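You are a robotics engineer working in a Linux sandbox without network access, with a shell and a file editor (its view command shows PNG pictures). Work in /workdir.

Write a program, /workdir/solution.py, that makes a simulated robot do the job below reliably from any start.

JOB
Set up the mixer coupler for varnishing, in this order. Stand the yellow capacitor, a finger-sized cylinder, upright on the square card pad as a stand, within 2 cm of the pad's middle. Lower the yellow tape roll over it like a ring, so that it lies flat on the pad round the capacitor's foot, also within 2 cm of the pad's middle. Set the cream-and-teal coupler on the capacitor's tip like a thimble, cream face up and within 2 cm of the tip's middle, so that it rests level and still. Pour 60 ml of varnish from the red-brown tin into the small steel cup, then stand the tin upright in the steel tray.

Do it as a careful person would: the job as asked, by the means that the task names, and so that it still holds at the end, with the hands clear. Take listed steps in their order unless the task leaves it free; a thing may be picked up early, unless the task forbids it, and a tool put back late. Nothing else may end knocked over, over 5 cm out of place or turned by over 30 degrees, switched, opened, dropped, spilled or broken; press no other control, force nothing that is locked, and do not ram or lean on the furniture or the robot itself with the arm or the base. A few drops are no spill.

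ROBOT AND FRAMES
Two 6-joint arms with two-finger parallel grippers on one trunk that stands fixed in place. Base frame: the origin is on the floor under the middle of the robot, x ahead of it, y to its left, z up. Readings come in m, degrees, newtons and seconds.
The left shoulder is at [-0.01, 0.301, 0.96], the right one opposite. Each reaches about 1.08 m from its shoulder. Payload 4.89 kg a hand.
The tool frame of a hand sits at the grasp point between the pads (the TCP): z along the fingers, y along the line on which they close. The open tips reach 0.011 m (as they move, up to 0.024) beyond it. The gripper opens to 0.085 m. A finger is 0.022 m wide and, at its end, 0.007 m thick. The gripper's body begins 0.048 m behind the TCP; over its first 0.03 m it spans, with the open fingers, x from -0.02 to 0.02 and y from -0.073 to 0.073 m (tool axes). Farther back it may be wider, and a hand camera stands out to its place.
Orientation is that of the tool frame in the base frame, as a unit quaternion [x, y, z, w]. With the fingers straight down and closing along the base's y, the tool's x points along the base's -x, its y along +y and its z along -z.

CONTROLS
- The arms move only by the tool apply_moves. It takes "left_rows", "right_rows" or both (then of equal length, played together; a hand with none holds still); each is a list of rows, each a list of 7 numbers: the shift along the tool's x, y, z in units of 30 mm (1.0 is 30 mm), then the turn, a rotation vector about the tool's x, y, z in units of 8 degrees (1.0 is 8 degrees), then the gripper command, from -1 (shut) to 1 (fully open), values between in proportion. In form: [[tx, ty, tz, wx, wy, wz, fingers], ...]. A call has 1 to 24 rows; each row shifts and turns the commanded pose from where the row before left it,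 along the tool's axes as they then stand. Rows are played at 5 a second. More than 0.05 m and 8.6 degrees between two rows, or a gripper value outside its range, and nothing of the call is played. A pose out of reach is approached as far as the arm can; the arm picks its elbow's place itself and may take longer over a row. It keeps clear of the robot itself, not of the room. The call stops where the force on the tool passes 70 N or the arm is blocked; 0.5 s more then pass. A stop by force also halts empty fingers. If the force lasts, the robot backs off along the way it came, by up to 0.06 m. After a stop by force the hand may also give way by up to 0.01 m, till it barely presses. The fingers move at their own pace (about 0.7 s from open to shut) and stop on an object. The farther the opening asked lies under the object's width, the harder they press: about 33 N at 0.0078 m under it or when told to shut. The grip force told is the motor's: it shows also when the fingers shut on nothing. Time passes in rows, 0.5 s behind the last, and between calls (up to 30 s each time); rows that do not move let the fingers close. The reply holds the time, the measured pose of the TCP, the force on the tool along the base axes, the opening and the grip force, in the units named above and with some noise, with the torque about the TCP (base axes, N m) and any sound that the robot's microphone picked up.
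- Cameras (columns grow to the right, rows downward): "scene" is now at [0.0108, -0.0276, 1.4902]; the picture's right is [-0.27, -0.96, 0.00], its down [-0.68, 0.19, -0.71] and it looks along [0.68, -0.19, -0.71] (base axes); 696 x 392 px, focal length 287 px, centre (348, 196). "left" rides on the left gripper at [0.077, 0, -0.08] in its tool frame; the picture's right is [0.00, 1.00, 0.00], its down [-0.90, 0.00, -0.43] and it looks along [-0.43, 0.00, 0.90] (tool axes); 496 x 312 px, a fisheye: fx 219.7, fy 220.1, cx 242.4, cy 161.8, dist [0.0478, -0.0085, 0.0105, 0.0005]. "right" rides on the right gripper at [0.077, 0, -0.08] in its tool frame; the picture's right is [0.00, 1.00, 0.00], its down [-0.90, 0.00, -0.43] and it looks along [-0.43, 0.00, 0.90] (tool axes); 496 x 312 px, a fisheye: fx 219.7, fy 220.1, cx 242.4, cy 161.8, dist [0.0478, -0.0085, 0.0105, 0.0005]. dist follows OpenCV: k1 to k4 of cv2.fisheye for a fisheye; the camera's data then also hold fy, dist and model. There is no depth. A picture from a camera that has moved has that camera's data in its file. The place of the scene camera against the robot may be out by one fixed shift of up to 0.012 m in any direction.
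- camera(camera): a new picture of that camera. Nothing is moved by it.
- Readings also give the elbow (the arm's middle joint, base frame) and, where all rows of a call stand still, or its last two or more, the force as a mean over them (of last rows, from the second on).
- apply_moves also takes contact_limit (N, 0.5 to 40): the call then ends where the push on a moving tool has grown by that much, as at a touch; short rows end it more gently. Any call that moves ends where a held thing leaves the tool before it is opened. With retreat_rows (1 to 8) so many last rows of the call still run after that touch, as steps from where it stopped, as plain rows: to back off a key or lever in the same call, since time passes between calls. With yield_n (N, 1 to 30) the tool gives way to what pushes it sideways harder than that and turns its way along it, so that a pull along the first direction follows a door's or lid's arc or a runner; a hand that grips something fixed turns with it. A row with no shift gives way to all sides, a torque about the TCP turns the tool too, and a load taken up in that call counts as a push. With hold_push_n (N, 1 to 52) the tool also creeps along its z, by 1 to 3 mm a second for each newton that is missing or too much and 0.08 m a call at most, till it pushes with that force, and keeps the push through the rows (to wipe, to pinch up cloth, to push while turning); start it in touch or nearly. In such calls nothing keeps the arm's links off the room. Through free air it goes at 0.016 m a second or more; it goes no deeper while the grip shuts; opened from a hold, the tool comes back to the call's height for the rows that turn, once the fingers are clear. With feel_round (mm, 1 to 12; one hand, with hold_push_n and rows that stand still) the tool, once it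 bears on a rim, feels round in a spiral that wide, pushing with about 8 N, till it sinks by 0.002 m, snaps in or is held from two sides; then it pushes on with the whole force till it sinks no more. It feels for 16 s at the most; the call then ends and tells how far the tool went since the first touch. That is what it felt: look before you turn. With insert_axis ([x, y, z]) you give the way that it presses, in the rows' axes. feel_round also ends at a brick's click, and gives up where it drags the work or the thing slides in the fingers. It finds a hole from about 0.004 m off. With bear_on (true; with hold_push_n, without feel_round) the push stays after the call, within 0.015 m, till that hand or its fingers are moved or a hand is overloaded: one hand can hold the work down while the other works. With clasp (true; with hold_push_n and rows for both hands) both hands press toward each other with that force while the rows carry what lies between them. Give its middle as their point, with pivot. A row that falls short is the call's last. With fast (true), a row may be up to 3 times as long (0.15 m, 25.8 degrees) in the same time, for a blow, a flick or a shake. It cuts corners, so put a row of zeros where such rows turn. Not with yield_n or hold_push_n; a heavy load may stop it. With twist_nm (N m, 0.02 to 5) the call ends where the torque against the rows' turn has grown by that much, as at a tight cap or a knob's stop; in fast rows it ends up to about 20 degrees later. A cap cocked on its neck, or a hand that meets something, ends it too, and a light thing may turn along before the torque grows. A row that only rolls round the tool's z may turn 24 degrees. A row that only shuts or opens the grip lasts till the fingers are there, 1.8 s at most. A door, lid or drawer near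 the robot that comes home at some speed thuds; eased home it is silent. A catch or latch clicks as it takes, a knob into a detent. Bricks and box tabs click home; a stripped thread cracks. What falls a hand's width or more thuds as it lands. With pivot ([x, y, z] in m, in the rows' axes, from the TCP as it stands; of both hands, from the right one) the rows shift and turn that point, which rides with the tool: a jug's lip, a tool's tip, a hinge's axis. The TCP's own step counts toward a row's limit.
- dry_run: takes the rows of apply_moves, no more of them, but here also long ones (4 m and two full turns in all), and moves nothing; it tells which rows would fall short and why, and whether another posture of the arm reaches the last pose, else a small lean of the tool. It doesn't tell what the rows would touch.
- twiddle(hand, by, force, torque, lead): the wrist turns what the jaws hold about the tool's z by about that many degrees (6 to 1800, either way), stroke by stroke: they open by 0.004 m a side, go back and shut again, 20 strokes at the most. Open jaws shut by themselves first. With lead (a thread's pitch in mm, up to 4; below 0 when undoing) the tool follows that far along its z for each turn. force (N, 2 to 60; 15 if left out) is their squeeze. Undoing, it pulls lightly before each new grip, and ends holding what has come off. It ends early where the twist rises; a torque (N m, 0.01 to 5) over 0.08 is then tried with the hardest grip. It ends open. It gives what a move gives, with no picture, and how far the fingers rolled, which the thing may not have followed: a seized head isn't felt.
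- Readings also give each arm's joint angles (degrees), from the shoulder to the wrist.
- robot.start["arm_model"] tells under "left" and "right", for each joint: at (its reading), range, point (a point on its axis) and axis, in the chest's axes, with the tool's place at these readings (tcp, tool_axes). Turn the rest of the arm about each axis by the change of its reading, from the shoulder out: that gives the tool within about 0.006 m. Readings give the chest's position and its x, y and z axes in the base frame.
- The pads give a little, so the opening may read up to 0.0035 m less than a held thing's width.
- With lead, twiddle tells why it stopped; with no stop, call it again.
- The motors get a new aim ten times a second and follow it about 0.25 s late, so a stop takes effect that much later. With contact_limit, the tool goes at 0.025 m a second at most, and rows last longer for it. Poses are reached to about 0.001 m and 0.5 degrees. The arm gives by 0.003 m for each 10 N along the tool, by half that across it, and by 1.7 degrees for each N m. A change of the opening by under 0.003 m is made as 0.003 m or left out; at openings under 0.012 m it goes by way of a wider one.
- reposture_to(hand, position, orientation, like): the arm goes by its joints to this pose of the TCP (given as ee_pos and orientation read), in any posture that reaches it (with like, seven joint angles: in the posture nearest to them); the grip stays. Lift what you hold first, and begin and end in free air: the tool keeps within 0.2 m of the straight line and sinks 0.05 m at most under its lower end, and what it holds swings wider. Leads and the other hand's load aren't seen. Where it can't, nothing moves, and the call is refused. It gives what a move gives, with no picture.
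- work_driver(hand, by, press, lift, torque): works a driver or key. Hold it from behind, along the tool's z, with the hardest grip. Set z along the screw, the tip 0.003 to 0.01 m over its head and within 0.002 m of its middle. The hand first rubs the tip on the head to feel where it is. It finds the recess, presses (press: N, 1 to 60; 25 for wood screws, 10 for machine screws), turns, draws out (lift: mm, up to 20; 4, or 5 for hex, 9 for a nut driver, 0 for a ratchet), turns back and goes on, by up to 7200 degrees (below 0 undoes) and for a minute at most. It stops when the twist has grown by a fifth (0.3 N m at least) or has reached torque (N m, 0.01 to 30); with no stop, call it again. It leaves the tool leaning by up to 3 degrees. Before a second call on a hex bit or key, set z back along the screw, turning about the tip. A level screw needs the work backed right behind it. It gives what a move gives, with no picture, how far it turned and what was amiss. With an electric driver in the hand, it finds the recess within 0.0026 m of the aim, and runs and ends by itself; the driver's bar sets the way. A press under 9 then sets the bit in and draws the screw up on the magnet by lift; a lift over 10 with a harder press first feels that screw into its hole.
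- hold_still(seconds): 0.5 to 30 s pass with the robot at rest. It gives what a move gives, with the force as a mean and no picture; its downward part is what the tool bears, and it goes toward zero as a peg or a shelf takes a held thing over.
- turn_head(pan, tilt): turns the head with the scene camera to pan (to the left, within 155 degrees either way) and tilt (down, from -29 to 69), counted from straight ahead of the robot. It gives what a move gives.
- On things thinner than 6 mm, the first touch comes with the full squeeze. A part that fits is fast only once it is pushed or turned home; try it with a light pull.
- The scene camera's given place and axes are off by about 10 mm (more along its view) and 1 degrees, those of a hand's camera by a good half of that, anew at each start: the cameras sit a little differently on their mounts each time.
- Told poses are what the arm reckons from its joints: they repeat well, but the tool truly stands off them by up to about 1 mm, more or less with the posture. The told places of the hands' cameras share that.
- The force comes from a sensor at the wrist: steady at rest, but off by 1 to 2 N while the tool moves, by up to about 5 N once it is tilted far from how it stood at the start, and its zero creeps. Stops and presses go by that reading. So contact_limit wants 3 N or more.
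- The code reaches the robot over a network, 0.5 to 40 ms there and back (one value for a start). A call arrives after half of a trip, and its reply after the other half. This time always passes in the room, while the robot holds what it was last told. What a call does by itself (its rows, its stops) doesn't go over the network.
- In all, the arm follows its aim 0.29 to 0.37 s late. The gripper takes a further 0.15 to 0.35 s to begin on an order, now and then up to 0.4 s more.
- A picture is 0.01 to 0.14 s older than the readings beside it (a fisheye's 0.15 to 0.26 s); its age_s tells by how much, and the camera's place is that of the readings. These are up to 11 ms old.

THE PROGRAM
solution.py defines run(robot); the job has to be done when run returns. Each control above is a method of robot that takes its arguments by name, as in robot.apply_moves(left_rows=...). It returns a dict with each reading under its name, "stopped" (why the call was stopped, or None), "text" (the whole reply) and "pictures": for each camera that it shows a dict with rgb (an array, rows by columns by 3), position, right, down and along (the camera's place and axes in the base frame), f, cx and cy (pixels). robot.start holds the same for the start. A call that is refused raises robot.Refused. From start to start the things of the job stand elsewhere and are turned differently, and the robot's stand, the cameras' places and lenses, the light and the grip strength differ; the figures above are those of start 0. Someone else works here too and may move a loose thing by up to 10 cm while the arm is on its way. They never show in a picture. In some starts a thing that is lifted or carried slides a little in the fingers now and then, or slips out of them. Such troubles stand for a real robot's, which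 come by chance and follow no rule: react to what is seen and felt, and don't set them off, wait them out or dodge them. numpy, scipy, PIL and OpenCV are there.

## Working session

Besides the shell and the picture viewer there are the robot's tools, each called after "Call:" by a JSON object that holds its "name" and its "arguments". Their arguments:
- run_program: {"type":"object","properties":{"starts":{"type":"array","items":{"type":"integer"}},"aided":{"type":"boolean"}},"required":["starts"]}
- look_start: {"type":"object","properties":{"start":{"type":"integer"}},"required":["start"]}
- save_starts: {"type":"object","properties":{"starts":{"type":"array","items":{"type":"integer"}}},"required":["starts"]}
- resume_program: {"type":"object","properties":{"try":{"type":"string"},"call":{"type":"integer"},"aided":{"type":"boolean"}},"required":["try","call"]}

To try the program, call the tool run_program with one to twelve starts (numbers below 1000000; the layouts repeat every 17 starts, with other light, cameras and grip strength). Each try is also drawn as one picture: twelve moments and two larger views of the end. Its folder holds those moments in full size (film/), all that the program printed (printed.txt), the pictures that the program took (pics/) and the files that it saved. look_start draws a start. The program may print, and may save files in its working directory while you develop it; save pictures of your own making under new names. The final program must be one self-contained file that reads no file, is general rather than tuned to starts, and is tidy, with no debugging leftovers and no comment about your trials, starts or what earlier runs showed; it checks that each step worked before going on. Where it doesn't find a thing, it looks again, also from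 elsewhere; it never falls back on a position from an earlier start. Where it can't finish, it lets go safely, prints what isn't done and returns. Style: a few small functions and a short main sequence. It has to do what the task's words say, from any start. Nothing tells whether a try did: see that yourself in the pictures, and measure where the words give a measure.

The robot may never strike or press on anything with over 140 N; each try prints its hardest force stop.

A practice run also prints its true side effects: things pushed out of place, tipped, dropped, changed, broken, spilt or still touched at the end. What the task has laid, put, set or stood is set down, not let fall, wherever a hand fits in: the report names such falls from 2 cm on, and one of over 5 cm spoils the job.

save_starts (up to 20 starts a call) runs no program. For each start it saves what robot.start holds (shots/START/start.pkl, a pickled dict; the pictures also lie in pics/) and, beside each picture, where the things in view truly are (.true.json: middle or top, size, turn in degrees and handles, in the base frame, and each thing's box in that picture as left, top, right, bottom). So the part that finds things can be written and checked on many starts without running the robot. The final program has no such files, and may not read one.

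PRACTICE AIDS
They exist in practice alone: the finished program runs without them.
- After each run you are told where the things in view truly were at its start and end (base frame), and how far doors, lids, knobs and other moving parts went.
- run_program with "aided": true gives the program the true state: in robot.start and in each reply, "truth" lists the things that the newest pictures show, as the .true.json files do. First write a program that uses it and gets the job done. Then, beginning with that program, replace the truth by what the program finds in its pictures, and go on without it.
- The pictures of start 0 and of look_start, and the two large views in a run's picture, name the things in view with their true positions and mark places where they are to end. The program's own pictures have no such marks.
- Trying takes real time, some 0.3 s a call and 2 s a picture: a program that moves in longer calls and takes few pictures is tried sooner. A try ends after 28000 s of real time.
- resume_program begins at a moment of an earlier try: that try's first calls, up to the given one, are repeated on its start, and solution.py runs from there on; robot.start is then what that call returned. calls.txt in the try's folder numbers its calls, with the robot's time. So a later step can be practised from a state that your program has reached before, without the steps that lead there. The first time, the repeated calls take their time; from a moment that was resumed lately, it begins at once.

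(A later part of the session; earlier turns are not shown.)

Call:
{"name": "run_program", "arguments": {"starts": [2,3,4,5,6,12], "aided": true}}

```text
start 2: the program ran to its end; ended at 281 s after 206 calls; force stops 0; side effects: none; picture: runs/009_start2/film.png
truly, at the start (base frame, m): 2.25 microfarad fan capacitor middle [0.934, -0.253, 0.786], turned 109.0 degrees; corrugated card pad middle [0.728, 0.008, 0.761], turned 37.0 degrees; insulating tape roll middle [0.811, -0.246, 0.769], turned -1.0 degrees; mixer coupler middle [0.713, -0.168, 0.773], turned -82.0 degrees; varnish tin middle [0.98, 0.371, 0.792], turned 86.0 degrees; steel oil cup middle [0.732, 0.146, 0.783], turned 145.0 degrees; steel parts tray middle [0.797, 0.339, 0.777], turned 179.0 degrees
truly, at the end (base frame, m): 2.25 microfarad fan capacitor middle [0.857, -0.279, 0.786], turned 104.0 degrees; corrugated card pad middle [0.728, 0.008, 0.761], turned 37.0 degrees; insulating tape roll middle [0.856, -0.276, 0.769], turned 2.0 degrees; mixer coupler middle [0.857, -0.279, 0.825], turned -83.0 degrees; varnish tin middle [0.799, 0.342, 0.796], turned 76.0 degrees; steel oil cup middle [0.732, 0.146, 0.783], turned 145.0 degrees; steel parts tray middle [0.797, 0.339, 0.777], turned 179.0 degrees
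truly, parts that move: stator shaft slides from 0 (shut) to 10 (open) mm: 0 at the start, 0 to 0 on the way, 0 at the end; blue motor shaft turns from 0 (shut) to 360 (open) degrees: -0 at the start, -0 to -0 on the way, -0 at the end; sound bar power key slides from 0 (shut) to 2 (open) mm: -0 at the start, -0 to -0 on the way, -0 at the end

start 3: the program ran to its end; ended at 266 s after 202 calls; force stops 0; side effects: none; picture: runs/009_start3/film.png
truly, at the start (base frame, m): 2.25 microfarad fan capacitor middle [0.742, -0.223, 0.786], turned 22.0 degrees; corrugated card pad middle [0.759, 0.047, 0.761], turned 7.0 degrees; insulating tape roll middle [0.761, -0.306, 0.769], turned -8.0 degrees; mixer coupler middle [0.867, 0.064, 0.773], turned 46.0 degrees; varnish tin middle [0.714, 0.303, 0.792], turned 90.0 degrees; steel oil cup middle [0.834, 0.377, 0.783], turned -21.0 degrees; steel parts tray middle [0.863, 0.603, 0.777], turned 137.0 degrees
truly, at the end (base frame, m): 2.25 microfarad fan capacitor middle [0.759, 0.047, 0.789], turned 22.0 degrees; corrugated card pad middle [0.759, 0.047, 0.761], turned 7.0 degrees; insulating tape roll middle [0.759, 0.047, 0.772], turned -8.0 degrees; mixer coupler middle [0.759, 0.047, 0.828], turned 47.0 degrees; varnish tin middle [0.863, 0.603, 0.796], turned 73.0 degrees; steel oil cup middle [0.834, 0.377, 0.783], turned -21.0 degrees; steel parts tray middle [0.863, 0.603, 0.777], turned 137.0 degrees
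truly, parts that move: stator shaft slides from 0 (shut) to 10 (open) mm: 0 at the start, 0 to 0 on the way, 0 at the end; sound bar power key slides from 0 (shut) to 2 (open) mm: -0 at the start, -0 to -0 on the way, -0 at the end

start 4: the program ran to its end; ended at 257 s after 197 calls; force stops 0; side effects: none; picture: runs/009_start4/film.png
truly, at the start (base frame, m): 2.25 microfarad fan capacitor middle [0.859, -0.259, 0.786], turned 9.0 degrees; corrugated card pad middle [0.637, -0.016, 0.761], turned 5.0 degrees; insulating tape roll middle [0.736, -0.074, 0.769], turned -127.0 degrees; mixer coupler middle [0.683, -0.309, 0.773], turned 149.0 degrees; varnish tin middle [0.86, 0.311, 0.792], turned -171.0 degrees; steel oil cup middle [0.799, 0.177, 0.783], turned -43.0 degrees; steel parts tray middle [0.676, 0.627, 0.777], turned -88.0 degrees
truly, at the end (base frame, m): 2.25 microfarad fan capacitor middle [0.638, -0.017, 0.789], turned 9.0 degrees; corrugated card pad middle [0.637, -0.016, 0.761], turned 5.0 degrees; insulating tape roll middle [0.638, -0.016, 0.772], turned -127.0 degrees; mixer coupler middle [0.638, -0.018, 0.828], turned 147.0 degrees; varnish tin middle [0.676, 0.627, 0.796], turned 179.0 degrees; steel oil cup middle [0.799, 0.177, 0.783], turned -43.0 degrees; steel parts tray middle [0.676, 0.627, 0.777], turned -88.0 degrees
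truly, parts that move: stator shaft slides from 0 (shut) to 10 (open) mm: 0 at the start, 0 to 0 on the way, 0 at the end; blue motor shaft turns from 0 (shut) to 360 (open) degrees: -0 at the start, -0 to -0 on the way, -0 at the end; sound bar power key slides from 0 (shut) to 2 (open) mm: -0 at the start, -0 to -0 on the way, -0 at the end

start 5: the program ran to its end; ended at 91 s after 72 calls; force stops 0; side effects: none; picture: runs/009_start5/film.png
truly, at the start (base frame, m): 2.25 microfarad fan capacitor middle [0.746, -0.519, 0.786], turned -68.0 degrees; corrugated card pad middle [0.683, -0.109, 0.761], turned -62.0 degrees; insulating tape roll middle [0.724, -0.457, 0.769], turned 0.0 degrees; mixer coupler middle [0.662, -0.267, 0.773], turned -96.0 degrees; varnish tin middle [0.758, 0.074, 0.792], turned 29.0 degrees; steel oil cup middle [0.641, 0.134, 0.783], turned -157.0 degrees; steel parts tray middle [0.687, 0.37, 0.777], turned 159.0 degrees; 128 mm rewound stator middle [1.044, -0.485, 0.891], turned -90.0 degrees
truly, at the end (base frame, m): 2.25 microfarad fan capacitor middle [0.684, -0.109, 0.789], turned -65.0 degrees; corrugated card pad middle [0.683, -0.109, 0.761], turned -62.0 degrees; insulating tape roll middle [0.696, -0.418, 0.769], turned -1.0 degrees; mixer coupler middle [0.662, -0.267, 0.773], turned -96.0 degrees; varnish tin middle [0.758, 0.074, 0.792], turned 29.0 degrees; steel oil cup middle [0.641, 0.134, 0.783], turned -157.0 degrees; steel parts tray middle [0.687, 0.37, 0.777], turned 159.0 degrees; test probe middle [0.868, -0.166, 0.763], turned 0.0 degrees; test probe middle [0.888, -0.173, 0.763], turned 0.0 degrees; stator shaft middle [0.984, -0.29, 0.806], slid to 0.0 (shut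 0.0, open 0.01); half-stripped stator middle [0.984, -0.29, 0.772], turned -82.0 degrees; marker cap middle [0.991, -0.398, 0.766], turned -135.0 degrees; test lead middle [0.988, -0.11, 0.788]; test lead middle [0.998, -0.119, 0.79]; rotor shell middle [1.044, -0.485, 0.88], turned -90.0 degrees; 128 mm rewound stator middle [1.044, -0.485, 0.891], turned -90.0 degrees
truly, parts that move: stator shaft slides from 0 (shut) to 10 (open) mm: 0 at the start, 0 to 0 on the way, 0 at the end; blue motor shaft turns from 0 (shut) to 360 (open) degrees: -0 at the start, -0 to -0 on the way, -0 at the end
Traceback (most recent call last):
  File "solution.py", line 389, in run
    _job_run(rec)
    ~~~~~~~~^^^^^
  File "solution.py", line 368, in run
    j.stack('tape','capacitor',0,['capacitor','pad','tape'])
    ~~~~~~~^^^^^^^^^^^^^^^^^^^^^^^^^^^^^^^^^^^^^^^^^^^^^^^^^
  File "solution.py", line 331, in stack
    s.pick(arm, name, lean); s.place(arm, name, on, dz, lean, skip)
                             ~~~~~~~^^^^^^^^^^^^^^^^^^^^^^^^^^^^^^^
  File "solution.py", line 318, in place
    arm.go(shift(*-turn(z=az)[:3,0]*(.04 if name != 'tin' else .06)) @ hover, step=.03); s.report(arm, name, 'near')
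    ~~~~~~^^^^^^^^^^^^^^^^^^^^^^^^^^^^^^^^^^^^^^^^^^^^^^^^^^^^^^^^^^^^^^^^^^^^^^^^^^^^^
  File "solution.py", line 171, in go
    self.follow(self.between(self.aim, pose), **pace)
    ~~~~~~~~~~~^^^^^^^^^^^^^^^^^^^^^^^^^^^^^^^^^^^^^^
  File "solution.py", line 168, in follow
    raise Trouble(f"the {self.side} arm was stopped: {why}")
<run_path>.Trouble: the right arm was stopped: stopped in row 9 (right hand): the held thing left the tool; the commanded pose is now the measured one

start 6: the program ran to its end; ended at 257 s after 198 calls; force stops 0; side effects: none; picture: runs/009_start6/film.png
truly, at the start (base frame, m): 2.25 microfarad fan capacitor middle [0.695, -0.307, 0.786], turned -131.0 degrees; corrugated card pad middle [0.665, 0.02, 0.761], turned -86.0 degrees; insulating tape roll middle [0.651, -0.215, 0.769], turned 7.0 degrees; mixer coupler middle [0.716, -0.142, 0.773], turned -171.0 degrees; varnish tin middle [0.59, 0.228, 0.792], turned 171.0 degrees; steel oil cup middle [0.689, 0.237, 0.783], turned 86.0 degrees; steel parts tray middle [0.738, 0.472, 0.777], turned 155.0 degrees
truly, at the end (base frame, m): 2.25 microfarad fan capacitor middle [0.665, 0.02, 0.789], turned -131.0 degrees; corrugated card pad middle [0.665, 0.02, 0.761], turned -86.0 degrees; insulating tape roll middle [0.655, -0.139, 0.769], turned 4.0 degrees; mixer coupler middle [0.666, 0.02, 0.828], turned -167.0 degrees; varnish tin middle [0.739, 0.472, 0.796], turned 168.0 degrees; steel oil cup middle [0.689, 0.237, 0.783], turned 86.0 degrees; steel parts tray middle [0.738, 0.472, 0.777], turned 155.0 degrees
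truly, parts that move: stator shaft slides from 0 (shut) to 10 (open) mm: 0 at the start, 0 to 0 on the way, 0 at the end; blue motor shaft turns from 0 (shut) to 360 (open) degrees: -0 at the start, -0 to -0 on the way, -0 at the end; sound bar power key slides from 0 (shut) to 2 (open) mm: -0 at the start, -0 to -0 on the way, -0 at the end

start 12: the program ran to its end; ended at 186 s after 147 calls; force stops 0; side effects: none; picture: runs/009_start12/film.png
truly, at the start (base frame, m): 2.25 microfarad fan capacitor middle [0.864, -0.34, 0.786], turned -148.0 degrees; corrugated card pad middle [0.704, -0.274, 0.761], turned 31.0 degrees; insulating tape roll middle [0.948, -0.537, 0.769], turned 105.0 degrees; mixer coupler middle [0.679, -0.113, 0.773], turned 51.0 degrees; varnish tin middle [0.844, -0.072, 0.792], turned -9.0 degrees; steel oil cup middle [0.685, -0.021, 0.783], turned -60.0 degrees; steel parts tray middle [0.83, 0.294, 0.777], turned -45.0 degrees
truly, at the end (base frame, m): 2.25 microfarad fan capacitor middle [0.704, -0.274, 0.789], turned -148.0 degrees; corrugated card pad middle [0.704, -0.274, 0.761], turned 31.0 degrees; insulating tape roll middle [0.705, -0.275, 0.772], turned 105.0 degrees; mixer coupler middle [0.706, -0.275, 0.828], turned 47.0 degrees; varnish tin middle [0.826, -0.057, 0.792], turned -12.0 degrees; steel oil cup middle [0.685, -0.021, 0.783], turned -60.0 degrees; steel parts tray middle [0.83, 0.294, 0.777], turned -45.0 degrees; test probe middle [0.918, -0.166, 0.763], turned 0.0 degrees; test probe middle [0.938, -0.173, 0.763], turned 0.0 degrees; slot paper offcut middle [1.018, -0.041, 0.76], its own corners [[0.998, -0.031, 0.76], [1.026, -0.062, 0.76], [1.038, -0.051, 0.76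], [1.01, -0.02, 0.76]], 100% lying open; slot paper offcut middle [1.021, -0.003, 0.76], its own corners [[1.007, 0.011, 0.76], [1.018, -0.023, 0.76], [1.035, -0.018, 0.76], [1.024, 0.016, 0.76]], 100% lying open; charging cable middle [1.006, 0.056, 0.789]; test lead middle [1.038, -0.11, 0.788]; test lead middle [1.048, -0.119, 0.79]; sound bar middle [1.072, -0.004, 0.785], turned -82.0 degrees; charging cable plug middle [1.019, 0.112, 0.814], turned -107.0 degrees
truly, parts that move: stator shaft slides from 0 (shut) to 10 (open) mm: 0 at the start, 0 to 0 on the way, 0 at the end; blue motor shaft turns from 0 (shut) to 360 (open) degrees: -0 at the start, -0 to -0 on the way, -0 at the end; sound bar power key slides from 0 (shut) to 2 (open) mm: -0 at the start, -0 to -0 on the way, -0 at the end
Traceback (most recent call last):
  File "solution.py", line 389, in run
    _job_run(rec)
    ~~~~~~~~^^^^^
  File "solution.py", line 370, in run
    j.pour()
    ~~~~~~^^
  File "solution.py", line 343, in pour
    s.pick(arm, 'tin', 45)
    ~~~~~~^^^^^^^^^^^^^^^^
  File "solution.py", line 301, in pick
    w = regrip(sg*ph); print('  phase', ph, w)
  File "solution.py", line 297, in regrip
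    arm.jaws(OPEN); arm.go(shift(*c) @ turn(z=a) @ shift(*-c) @ base, twist=4); return arm.jaws(0)
                    ~~~~~~^^^^^^^^^^^^^^^^^^^^^^^^^^^^^^^^^^^^^^^^^^^^^^^^^^^^
  File "solution.py", line 171, in go
    self.follow(self.between(self.aim, pose), **pace)
    ~~~~~~~~~~~^^^^^^^^^^^^^^^^^^^^^^^^^^^^^^^^^^^^^^
  File "solution.py", line 168, in follow
    raise Trouble(f"the {self.side} arm was stopped: {why}")
<run_path>.Trouble: the left arm was stopped: the arm fell short
```

```bash
cd /workdir; for d in runs/009_*; do echo == $d; grep -v "slid \[ *-\?[01]\. *-\?[01]\. *-\?[01]\.\]" $d/out.txt | grep -v "^calib\|  width \|\[\[" | cut -c1-120; done
```

```text
== runs/009_start12
pick capacitor right 25 0.02 70 [  0.158 -11.498  80.633]
  left 0.0 miss [ 1.2 -0.  -0.7]
place capacitor 0.0 70 [ 0.319 -8.317 77.148]
  left 0.007497666463165114 miss [-0.2  0.3 -0.6]
pick tape right 25 1.44 50 [  0.084 -22.915  71.267]
  left 0.0 miss [-0.2  0.6  0.4]
place tape 0.0 50 [ 0.352 -7.188 54.572]
  left 0.008446740698943373 miss [ 1.1 -0.2  0.4]
pick coupler right 25 0.06 74 [ 0.305  6.8   64.584]
  left 0.0 miss [ 0.3  0.2 -0.2]
  lifted 111.7 slid [-2. -1.  5.] tilt 3 w 0.048 26.7
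place coupler 0.01 70 [ 0.313 -8.357 77.191]
  near 114.6 slid [-2.  0.  6.] tilt 3 w 0.048 26.7
  over 117.5 slid [-3. -0.  6.] tilt 3 w 0.048 26.8
  left 0.014848045039878344 miss [ 0.5 -0.4  6.8]
  down 119.6 slid [-3. -0.  6.] tilt 3 w 0.048 27.2
tin [(np.float64(0.5972222222222222), 0), (np.float64(1.051573194568264), 1)]
pick tin left 45 0.02 30 [  0.059 -33.288  54.562]
  left 0.0 miss [-0.1 -0.4 -0.3]
  widths [0.0811, 0.0833, 0.084, 0.0833] yaw -9.0 30 1
== runs/009_start2
pick capacitor right 25 1.23 50 [ 0.113 -3.426 50.694]
   MOVED capacitor 0.082 at around capacitor 58.5
  left 0.0 miss [-0.1 -0.  -0.1]
  lifted 62.1 slid [-40.   0.  86.] tilt 0 w 0.0 28.5
place capacitor 0.0 50 [ 0.229 18.892 28.674]
  near 66.5 slid [-63. 326.  67.] tilt 0 w 0.0 28.5
  over 68.7 slid [-98. 325.  48.] tilt 0 w 0.0 28.3
  left 0.0 miss [-0.3 -0.  -7.2]
  down 74.0 slid [-60. 325. -33.] tilt 0 w 0.0 28.3
pick tape right 25 0.67 290 [1.62000e-01 1.10590e+01 2.79848e+02]
  left 0.0 miss [ 0.4 -0.4  0.1]
place tape 0.0 290 [1.30000e-01 7.99700e+00 2.83203e+02]
  near 98.9 slid [-3.  0. -2.] tilt 3 w 0.0505 33.7
  over 102.1 slid [-2. -1. -1.] tilt 3 w 0.0505 32.8
  left 0.00918180413932536 miss [-0.3  0.8  1. ]
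  down 107.9 slid [-2. -1. -1.] tilt 2 w 0.0505 32.8
pick coupler right 25 0.03 -60 [2.38000e-01 1.86300e+01 2.83057e+02]
  left 0.0 miss [ 0.1 -0.4 -0.2]
place coupler 0.0 300 [1.42000e-01 7.48200e+00 2.94581e+02]
  left 0.007953903988198851 miss [-0.4 -0.2 -0.1]
tin [(np.float64(2.3106119641834586), 0), (np.float64(inf), 1)]
pick tin left 45 1.68 20 [ 0.132  2.003 12.937]
  left 0.0 miss [-0.9  0.5 -0.2]
  widths [0.0821, 0.0837, 0.084, 0.0829] yaw 86.0 20 1
  phase 28.09719548517353 0.0807
pour 0.008603320792148691 45 0
  cupnear 208.3 slid [-1.  0.  2.] tilt 2 w 0.0799 32.9
  pour0 210.5 slid [-1. -0.  2.] tilt 2 w 0.0799 31.8
  pour20 215.4 slid [-1. -0.  2.] tilt 18 w 0.0799 32.2
  pour35 219.8 slid [-1.  0.  2.] tilt 33 w 0.0799 32.3
  pour42 224.6 slid [-1. -0.  2.] tilt 40 w 0.0799 32.1
  pour48 229.0 slid [-1.  0.  2.] tilt 46 w 0.0799 32.2
  pour54 233.4 slid [-1.  0.  2.] tilt 52 w 0.0799 32.5
  pour59 237.6 slid [-2. -0.  2.] tilt 57 w 0.0799 32.0
  pour63 241.6 slid [-2. -0.  2.] tilt 61 w 0.0799 31.9
  back45 245.5 slid [-1. -1.  2.] tilt 43 w 0.0799 31.9
  back0 251.3 slid [-1. -0.  2.] tilt 2 w 0.0799 31.8
place tin 0.01 40 [ 0.276 -5.32  35.566]
  near 255.2 slid [-3.  0.  5.] tilt 5 w 0.0799 31.5
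  over 258.6 slid [-3. -0.  4.] tilt 5 w 0.0799 31.5
  left 0.017202325424197622 miss [0.  0.6 9.2]
  down 263.3 slid [-4. -1.  5.] tilt 4 w 0.0799 32.0
== runs/009_start3
pick capacitor right 25 0.01 90 [ 0.238 -3.587 93.956]
  left 0.0 miss [-0.1 -0.5 -0.2]
place capacitor 0.0 90 [ 0.139 17.541 70.773]
  left 0.00839878003502934 miss [ 0.  -0.8  0.3]
pick tape right 25 0.0 90 [  0.226 -10.565 101.628]
  left 0.0 miss [-0.3  0.2 -0.5]
place tape 0.0 90 [ 0.141 17.332 70.999]
  left 0.007999260799278657 miss [ 0.   0.1 -0.1]
pick coupler right 25 1.2 338 [4.20000e-02 2.76870e+01 3.13617e+02]
  left 0.0 miss [-0.4  0.7  0.1]
place coupler 0.0 340 [1.37000e-01 3.01700e+01 3.12622e+02]
  left 0.00784327246308482 miss [-0.  -0.  -0.2]
tin [(np.float64(0.6388888888888888), 0), (np.float64(inf), 1)]
pick tin left 45 0.0 60 [  0.3   -12.659  66.175]
  left 0.0 miss [0.4 0.5 0.7]
  widths [0.0821, 0.0835, 0.0835, 0.0823] yaw 89.99999999999999 60 1
  phase 26.61655877958294 0.0811
pour 0.009398447834492016 90 0
place tin 0.06 70 [ 0.172 12.084 48.441]
  left 0.009621330469326938 miss [-0.2  0.1  1.6]
== runs/009_start4
pick capacitor right 25 0.0 80 [ 0.143 -5.692 85.249]
  left 0.0 miss [ 0.4  0.4 -0.3]
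place capacitor 0.0 80 [ 0.294 16.03  61.681]
  left 0.008361496311630865 miss [ 0.3 -0.5  0.3]
pick tape right 25 0.06 100 [ 0.193  8.473 91.685]
  left 0.0 miss [ 0.1 -0.1 -0.8]
place tape 0.0 100 [ 0.263 14.776 84.733]
  left 0.007226492866449794 miss [ 0.1  0.5 -0.8]
pick coupler right 25 0.05 442 [  0.322 -12.183  94.063]
  left 0.0 miss [ 0.2  0.7 -0.3]
place coupler 0.0 80 [ 0.288 15.881 61.839]
  left 0.007845966937677506 miss [ 0.4  0.1 -0.2]
tin [(np.float64(0.4444444444444444), 0), (np.float64(inf), 1)]
pick tin left 45 0.01 60 [ 0.164 -9.636 62.303]
  left 0.0 miss [ 0.2 -0.5  0.4]
  widths [0.0835, 0.0835, 0.0818, 0.0799] yaw -171.0 60 1
  phase 20.39352314703727 0.0799
pour 0.01498200874177008 75 0
place tin 0.01 70 [ 0.358 18.606 41.528]
  left 0.009434511116109675 miss [-0.2 -0.1  1.4]
== runs/009_start5
pick capacitor right 25 0.02 70 [  0.246 -28.337  99.185]
  left 0.0 miss [-0.   0.4 -0.3]
place capacitor 0.0 70 [ 0.303  7.434 60.197]
  near 65.5 slid [-2.  1.  6.] tilt 1 w 0.0268 30.4
  over 67.7 slid [-3.  1.  7.] tilt 0 w 0.0264 30.6
  left 0.015579499193841162 miss [-0.3 -0.5  7.5]
  down 72.5 slid [-2.  0.  7.] tilt 0 w 0.0264 30.8
pick tape right 25 0.0 70 [  0.287 -24.549  95.017]
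  left 0.0 miss [ 0.5  0.2 -0.8]
place tape 0.0 70 [ 0.306  7.175 60.47 ]
== runs/009_start6
pick capacitor right 25 0.0 80 [  0.311 -11.705  91.881]
  left 0.0 miss [-0.4  0.   0.1]
place capacitor 0.0 80 [ 0.25  18.381 59.2  ]
  left 0.008380906122920265 miss [0.7 0.2 0.3]
pick tape right 25 0.0 80 [ 0.351 -3.608 82.954]
   MOVED tape 0.076 at around tape 81.5
  left 0.0 miss [ 0.6 -0.4 -0.4]
  lifted 85.2 slid [-40.   0.  85.] tilt 0 w 0.0 29.7
place tape 0.0 80 [ 0.253 18.155 59.437]
  near 88.1 slid [-212.   28.   -5.] tilt 0 w 0.0 29.3
  over 90.3 slid [-248.   28.  -22.] tilt 0 w 0.0 29.8
  left 0.059907588385509684 miss [ 0.6  0.  51.9]
  down 94.5 slid [-236.   27.  -50.] tilt 0 w 0.0 27.0
pick coupler right 25 0.24 166 [1.14000e-01 8.82300e+00 1.59588e+02]
  left 0.0 miss [-0.1 -1.   0.1]
place coupler 0.01 170 [8.20000e-02 2.13890e+01 1.51058e+02]
  left 0.008466909271909514 miss [0.9 0.5 0.4]
tin [(np.float64(0.5555555555555556), 0), (np.float64(inf), 1)]
pick tin left 45 0.0 50 [  0.4   -22.913  66.505]
  left 0.0 miss [ 0.3 -0.4 -0.1]
  widths [0.0837, 0.0815, 0.0809, 0.0831] yaw 171.0 50 1
  phase 12.5212598919215 0.08
pour 0.007003499699781912 60 0
place tin 0.0 60 [ 0.318  3.691 46.685]
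  left 0.009706183596038087 miss [ 0.8 -0.3  1.6]
```

```bash
cd /workdir && ls -la . dev runs && cat dev/p1_head.py dev/p3_arm.py
```

```text
.:
total 56
drwxr-xr-x  8 agent agent  4096 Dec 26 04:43 .
drwxr-xr-x 22 root  root   4096 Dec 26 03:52 ..
drwxr-xr-x  2 agent agent  4096 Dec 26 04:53 __pycache__
drwxr-xr-x  2 agent agent  4096 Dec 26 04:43 dev
drwxr-xr-x  2 agent agent  4096 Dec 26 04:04 pics
drwxr-xr-x 17 agent agent  4096 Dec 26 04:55 runs
drwxr-xr-x 19 agent agent  4096 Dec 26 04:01 shots
-rw-r--r--  1 agent agent   762 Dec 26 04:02 show.py
-rw-r--r--  1 agent agent 19102 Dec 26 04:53 solution.py
drwxr-xr-x  3 agent agent  4096 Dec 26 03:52 start0

dev:
total 76
drwxr-xr-x 2 agent agent  4096 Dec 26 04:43 .
drwxr-xr-x 8 agent agent  4096 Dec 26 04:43 ..
-rw-r--r-- 1 agent agent 10293 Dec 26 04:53 aided1.py
-rw-r--r-- 1 agent agent  2338 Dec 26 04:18 base.py
-rw-r--r-- 1 agent agent  1357 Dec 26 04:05 cam.py
-rw-r--r-- 1 agent agent  1486 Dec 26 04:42 colours.py
-rw-r--r-- 1 agent agent  1278 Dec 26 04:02 e1.py
-rw-r--r-- 1 agent agent  1837 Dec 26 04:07 e2.py
-rw-r--r-- 1 agent agent  2321 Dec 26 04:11 e3.py
-rw-r--r-- 1 agent agent   724 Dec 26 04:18 e4.py
-rw-r--r-- 1 agent agent  1636 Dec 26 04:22 e5.py
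-rw-r--r-- 1 agent agent   543 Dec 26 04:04 mont.py
-rw-r--r-- 1 agent agent  1828 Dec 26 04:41 p1_head.py
-rw-r--r-- 1 agent agent  6207 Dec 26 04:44 p3_arm.py
-rw-r--r-- 1 agent agent   774 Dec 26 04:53 rec.py
-rw-r--r-- 1 agent agent   449 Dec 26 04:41 t_plan.py

runs:
total 68
drwxr-xr-x 17 agent agent 4096 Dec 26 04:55 .
drwxr-xr-x  8 agent agent 4096 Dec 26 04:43 ..
drwxr-xr-x  4 agent agent 4096 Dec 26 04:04 002_start0
drwxr-xr-x  4 agent agent 4096 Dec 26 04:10 003_start0
drwxr-xr-x  4 agent agent 4096 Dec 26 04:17 004_start14
drwxr-xr-x  4 agent agent 4096 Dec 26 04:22 005_start14
drwxr-xr-x  4 agent agent 4096 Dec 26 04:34 006_start14
drwxr-xr-x  4 agent agent 4096 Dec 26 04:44 007_start0
drwxr-xr-x  4 agent agent 4096 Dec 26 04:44 007_start1
drwxr-xr-x  4 agent agent 4096 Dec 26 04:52 008_start0
drwxr-xr-x  4 agent agent 4096 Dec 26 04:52 008_start1
drwxr-xr-x  4 agent agent 4096 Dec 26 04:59 009_start12
drwxr-xr-x  4 agent agent 4096 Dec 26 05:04 009_start2
drwxr-xr-x  4 agent agent 4096 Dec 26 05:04 009_start3
drwxr-xr-x  4 agent agent 4096 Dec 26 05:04 009_start4
drwxr-xr-x  4 agent agent 4096 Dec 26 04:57 009_start5
drwxr-xr-x  4 agent agent 4096 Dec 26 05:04 009_start6
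"""Stack capacitor, tape roll and coupler on the card pad, pour 60 ml of varnish, put the tin in the tray.

Poses are 4 x 4 matrices in the base frame, lengths are in metres and angles in degrees. A thing's own
frame has its origin in the middle of its foot and z along its axis.
"""
from dataclasses import dataclass

import cv2
import numpy as np
from scipy.optimize import least_squares
from scipy.spatial.transform import Rotation

TABLE = 0.76
UP = np.array([0.0, 0.0, 1.0])
OPEN = 0.085


class Trouble(Exception):
    """A step did not work out."""


# ---------------------------------------------------------------- geometry

def shift(x=0.0, y=0.0, z=0.0):
    pose = np.eye(4)
    pose[:3, 3] = x, y, z
    return pose


def turn(x=0.0, y=0.0, z=0.0):
    """The pose turned by a rotation vector."""
    pose = np.eye(4)
    pose[:3, :3] = Rotation.from_rotvec([x, y, z], degrees=True).as_matrix()
    return pose


def rotvec(pose):
    return Rotation.from_matrix(pose[:3, :3]).as_rotvec(degrees=True)


def apply(pose, points):
    return np.asarray(points) @ pose[:3, :3].T + pose[:3, 3]


def bearing(vector):
    return np.degrees(np.arctan2(vector[1], vector[0]))


def tilt_of(pose):
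    return np.degrees(np.arccos(np.clip(pose[2, 2], -1, 1)))


def ring(radius, height, count=48, start=0.0):
    angles = np.radians(start + np.arange(count) * 360 / count)
    return np.column_stack([radius * np.cos(angles), radius * np.sin(angles), np.full(count, height)])


def oblong(length, width, height):
    return np.array([[1, 1, 0], [-1, 1, 0], [-1, -1, 0], [1, -1, 0]]) * [length / 2, width / 2, 0] + height * UP


def leaning(lean):
    """The tool pointing down and, by lean, toward +x, with its camera on the upper side."""
    return turn(y=-lean) @ turn(x=180)


inv, norm = np.linalg.inv, np.linalg.norm


# ---------------------------------------------------------------- moving

# Balls (x, y, z, radius) in the tool frame that cover the open gripper and its camera.
HAND = np.array([[0, side * y, z, radius] for side in (-1, 1) for y, z, radius in
                 [(0.046, 0.0, 0.012), (0.048, -0.02, 0.014), (0.055, -0.042, 0.02), (0.055, -0.066, 0.022)]]
                + [[0, 0, -0.09, 0.042], [0, 0, -0.14, 0.045], [0, 0, -0.19, 0.045], [0.077, 0, -0.09, 0.035]])


class Arm:
    """One arm with its gripper and camera."""

    def __init__(self, robot, side, reading):
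        self.robot, self.side, self.reading = robot, side, reading
        self.aim, self.grip = self.pose, 1.0
        self.mount, self.calibrated = np.eye(4), False
        model = robot.start["arm_model"][side]
        points, across = np.array(model["point"]), np.array(model["axis"][1])
        self.base = points[0] + robot.start["chest position"]
        self.offset = (points[5] - points[0]) @ across
        self.span = sum(norm(np.cross(points[b] - points[a], across)) for a, b in [(1, 3), (3, 4)])
        self.wrist = norm(np.cross(points[6] - points[5], model["axis"][6]))
        self.length = abs((model["tcp"] - points[5]) @ model["axis"][6])

    def read(self, name):
        return np.array(self.reading[f"{self.side}_{name}"])

    @property
    def pose(self):
        pose = shift(*self.read("ee_pos"))
        pose[:3, :3] = Rotation.from_quat(self.read("orientation")).as_matrix()
        return pose

    def posture(self, pose):
        """At a tool pose: reach to spare, the arm's bearing, the last joint (0..360), the wrist joints' places."""
        last = pose[:3, 3] - self.length * pose[:3, 2]
        out = last - self.base
        pan = np.arctan2(out[1], out[0]) - np.arcsin(np.clip(self.offset / norm(out[:2]), -1, 1))
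        across = np.array([-np.sin(pan), np.cos(pan), 0])
        link = np.cross(pose[:3, 2], across)
        middle = last - self.wrist * link / norm(link)
        first = middle - self.offset * across
        roll = bearing(link @ pose[:3, :2]) % 360
        return self.span - norm(first - self.base), np.degrees(pan), roll, np.array([last, middle, first])

    def heading(self, pose):
        """Bearing of the tool's x, counted so that it does not wrap within the last joint's range."""
        _, pan, roll, _ = self.posture(pose)
        return pan + roll + (bearing(pose[:3, 1]) + 270 - pan - roll) % 360 - 180

    def reaches(self, pose):
        spare, _, roll, _ = self.posture(pose)
        return spare > 0.008 and 12 < roll < 348

    def balls(self, pose):
        """Balls (x, y, z, radius) that cover hand and wrist at a pose."""
        hand = np.column_stack([apply(pose, HAND[:, :3]), HAND[:, 3]])
        return np.vstack([hand, np.column_stack([self.posture(pose)[3], [0.06] * 3])])

    def between(self, start, end):
        """The way between two poses as a function of 0..1; it bends inward where the reach runs out."""
        first, last = self.heading(start), self.heading(end)
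        rest = turn(z=-first) @ start
        change = rotvec(inv(rest) @ turn(z=-last) @ end)

        def way(part):
            pose = turn(z=first + part * (last - first)) @ rest @ turn(*part * change)
            pose[:3, 3] = start[:3, 3] + part * (end[:3, 3] - start[:3, 3])
            for _ in range(3 if part < 1 else 0):
                spare, pan, _, _ = self.posture(pose)
                pose[:3, 3] -= max(0.0, 0.004 - spare) * turn(z=pan)[:3, 0]
            return pose
        return way

    def play(self, poses, **limits):
        """Run through the poses, one a row. Returns why the arm stopped early, or None."""
        for first in range(0, len(poses), 24):
            rows = []
            for pose in poses[first:first + 24]:
                step = inv(self.aim) @ pose
                rows.append([*(step[:3, 3] / 0.03).tolist(), *(rotvec(step) / 8).tolist(), self.grip])
                self.aim = pose
            self.reading = self.robot.apply_moves(**{f"{self.side}_rows": rows}, **limits)
            miss = inv(self.aim) @ self.pose
            if self.reading["stopped"] or norm(miss[:3, 3]) > 0.005 or norm(rotvec(miss)) > 2:
                self.aim = self.pose
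                return self.reading["stopped"] or "the arm fell short"
        return None

    def follow(self, way, step=0.045, twist=8.0):
        """Go along way(0..1) in calls that start and end softly, by at most step and twist a row."""
        marks = [way(part) for part in np.linspace(0, 1, 25)]
        moves = [inv(a) @ b for a, b in zip(marks, marks[1:])]
        rows = 12 * np.pi * max(max(norm(move[:3, 3]) / step, norm(rotvec(move)) / twist) for move in moves)
        calls = int(rows // 24) + 1
        eased = (1 - np.cos(np.linspace(0, np.pi, int(rows / calls) + 2)[1:])) / 2
        for call in range(calls):
            why = self.play([way((call + part) / calls) for part in eased])
            if why:
                raise Trouble(f"the {self.side} arm was stopped: {why}")

    def go(self, pose, **pace):
        self.follow(self.between(self.aim, pose), **pace)

    def go_exactly(self, pose, **pace):
        """Go to a pose and take out what the arm misses it by."""
        self.go(pose, **pace)
        for _ in range(2):
            miss = pose[:3, 3] - self.pose[:3, 3]
            if norm(miss) > 0.0005:
                self.go(shift(*miss) @ self.aim)

    def feel(self, way, step=0.004, force=4):
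        """Shift the tool by a vector till it touches something. Returns how much of the way was left."""
        end = self.aim[:3, 3] + way
        parts = np.linspace(0, 1, int(norm(way) / step) + 2)[1:]
        touched = self.play([shift(*part * np.array(way)) @ self.aim for part in parts], contact_limit=force)
        return norm(end - self.pose[:3, 3]) if touched else 0.0

    def jaws(self, width):
        """Drive the jaws to an opening. Returns the opening at which they stop."""
        self.grip = float(np.clip(2 * width / OPEN - 1, -1, 1))
        self.play([self.aim])
        return float(self.read("gripper_width"))

    def wait(self, seconds):
        self.reading = self.robot.hold_still(seconds=seconds)
```

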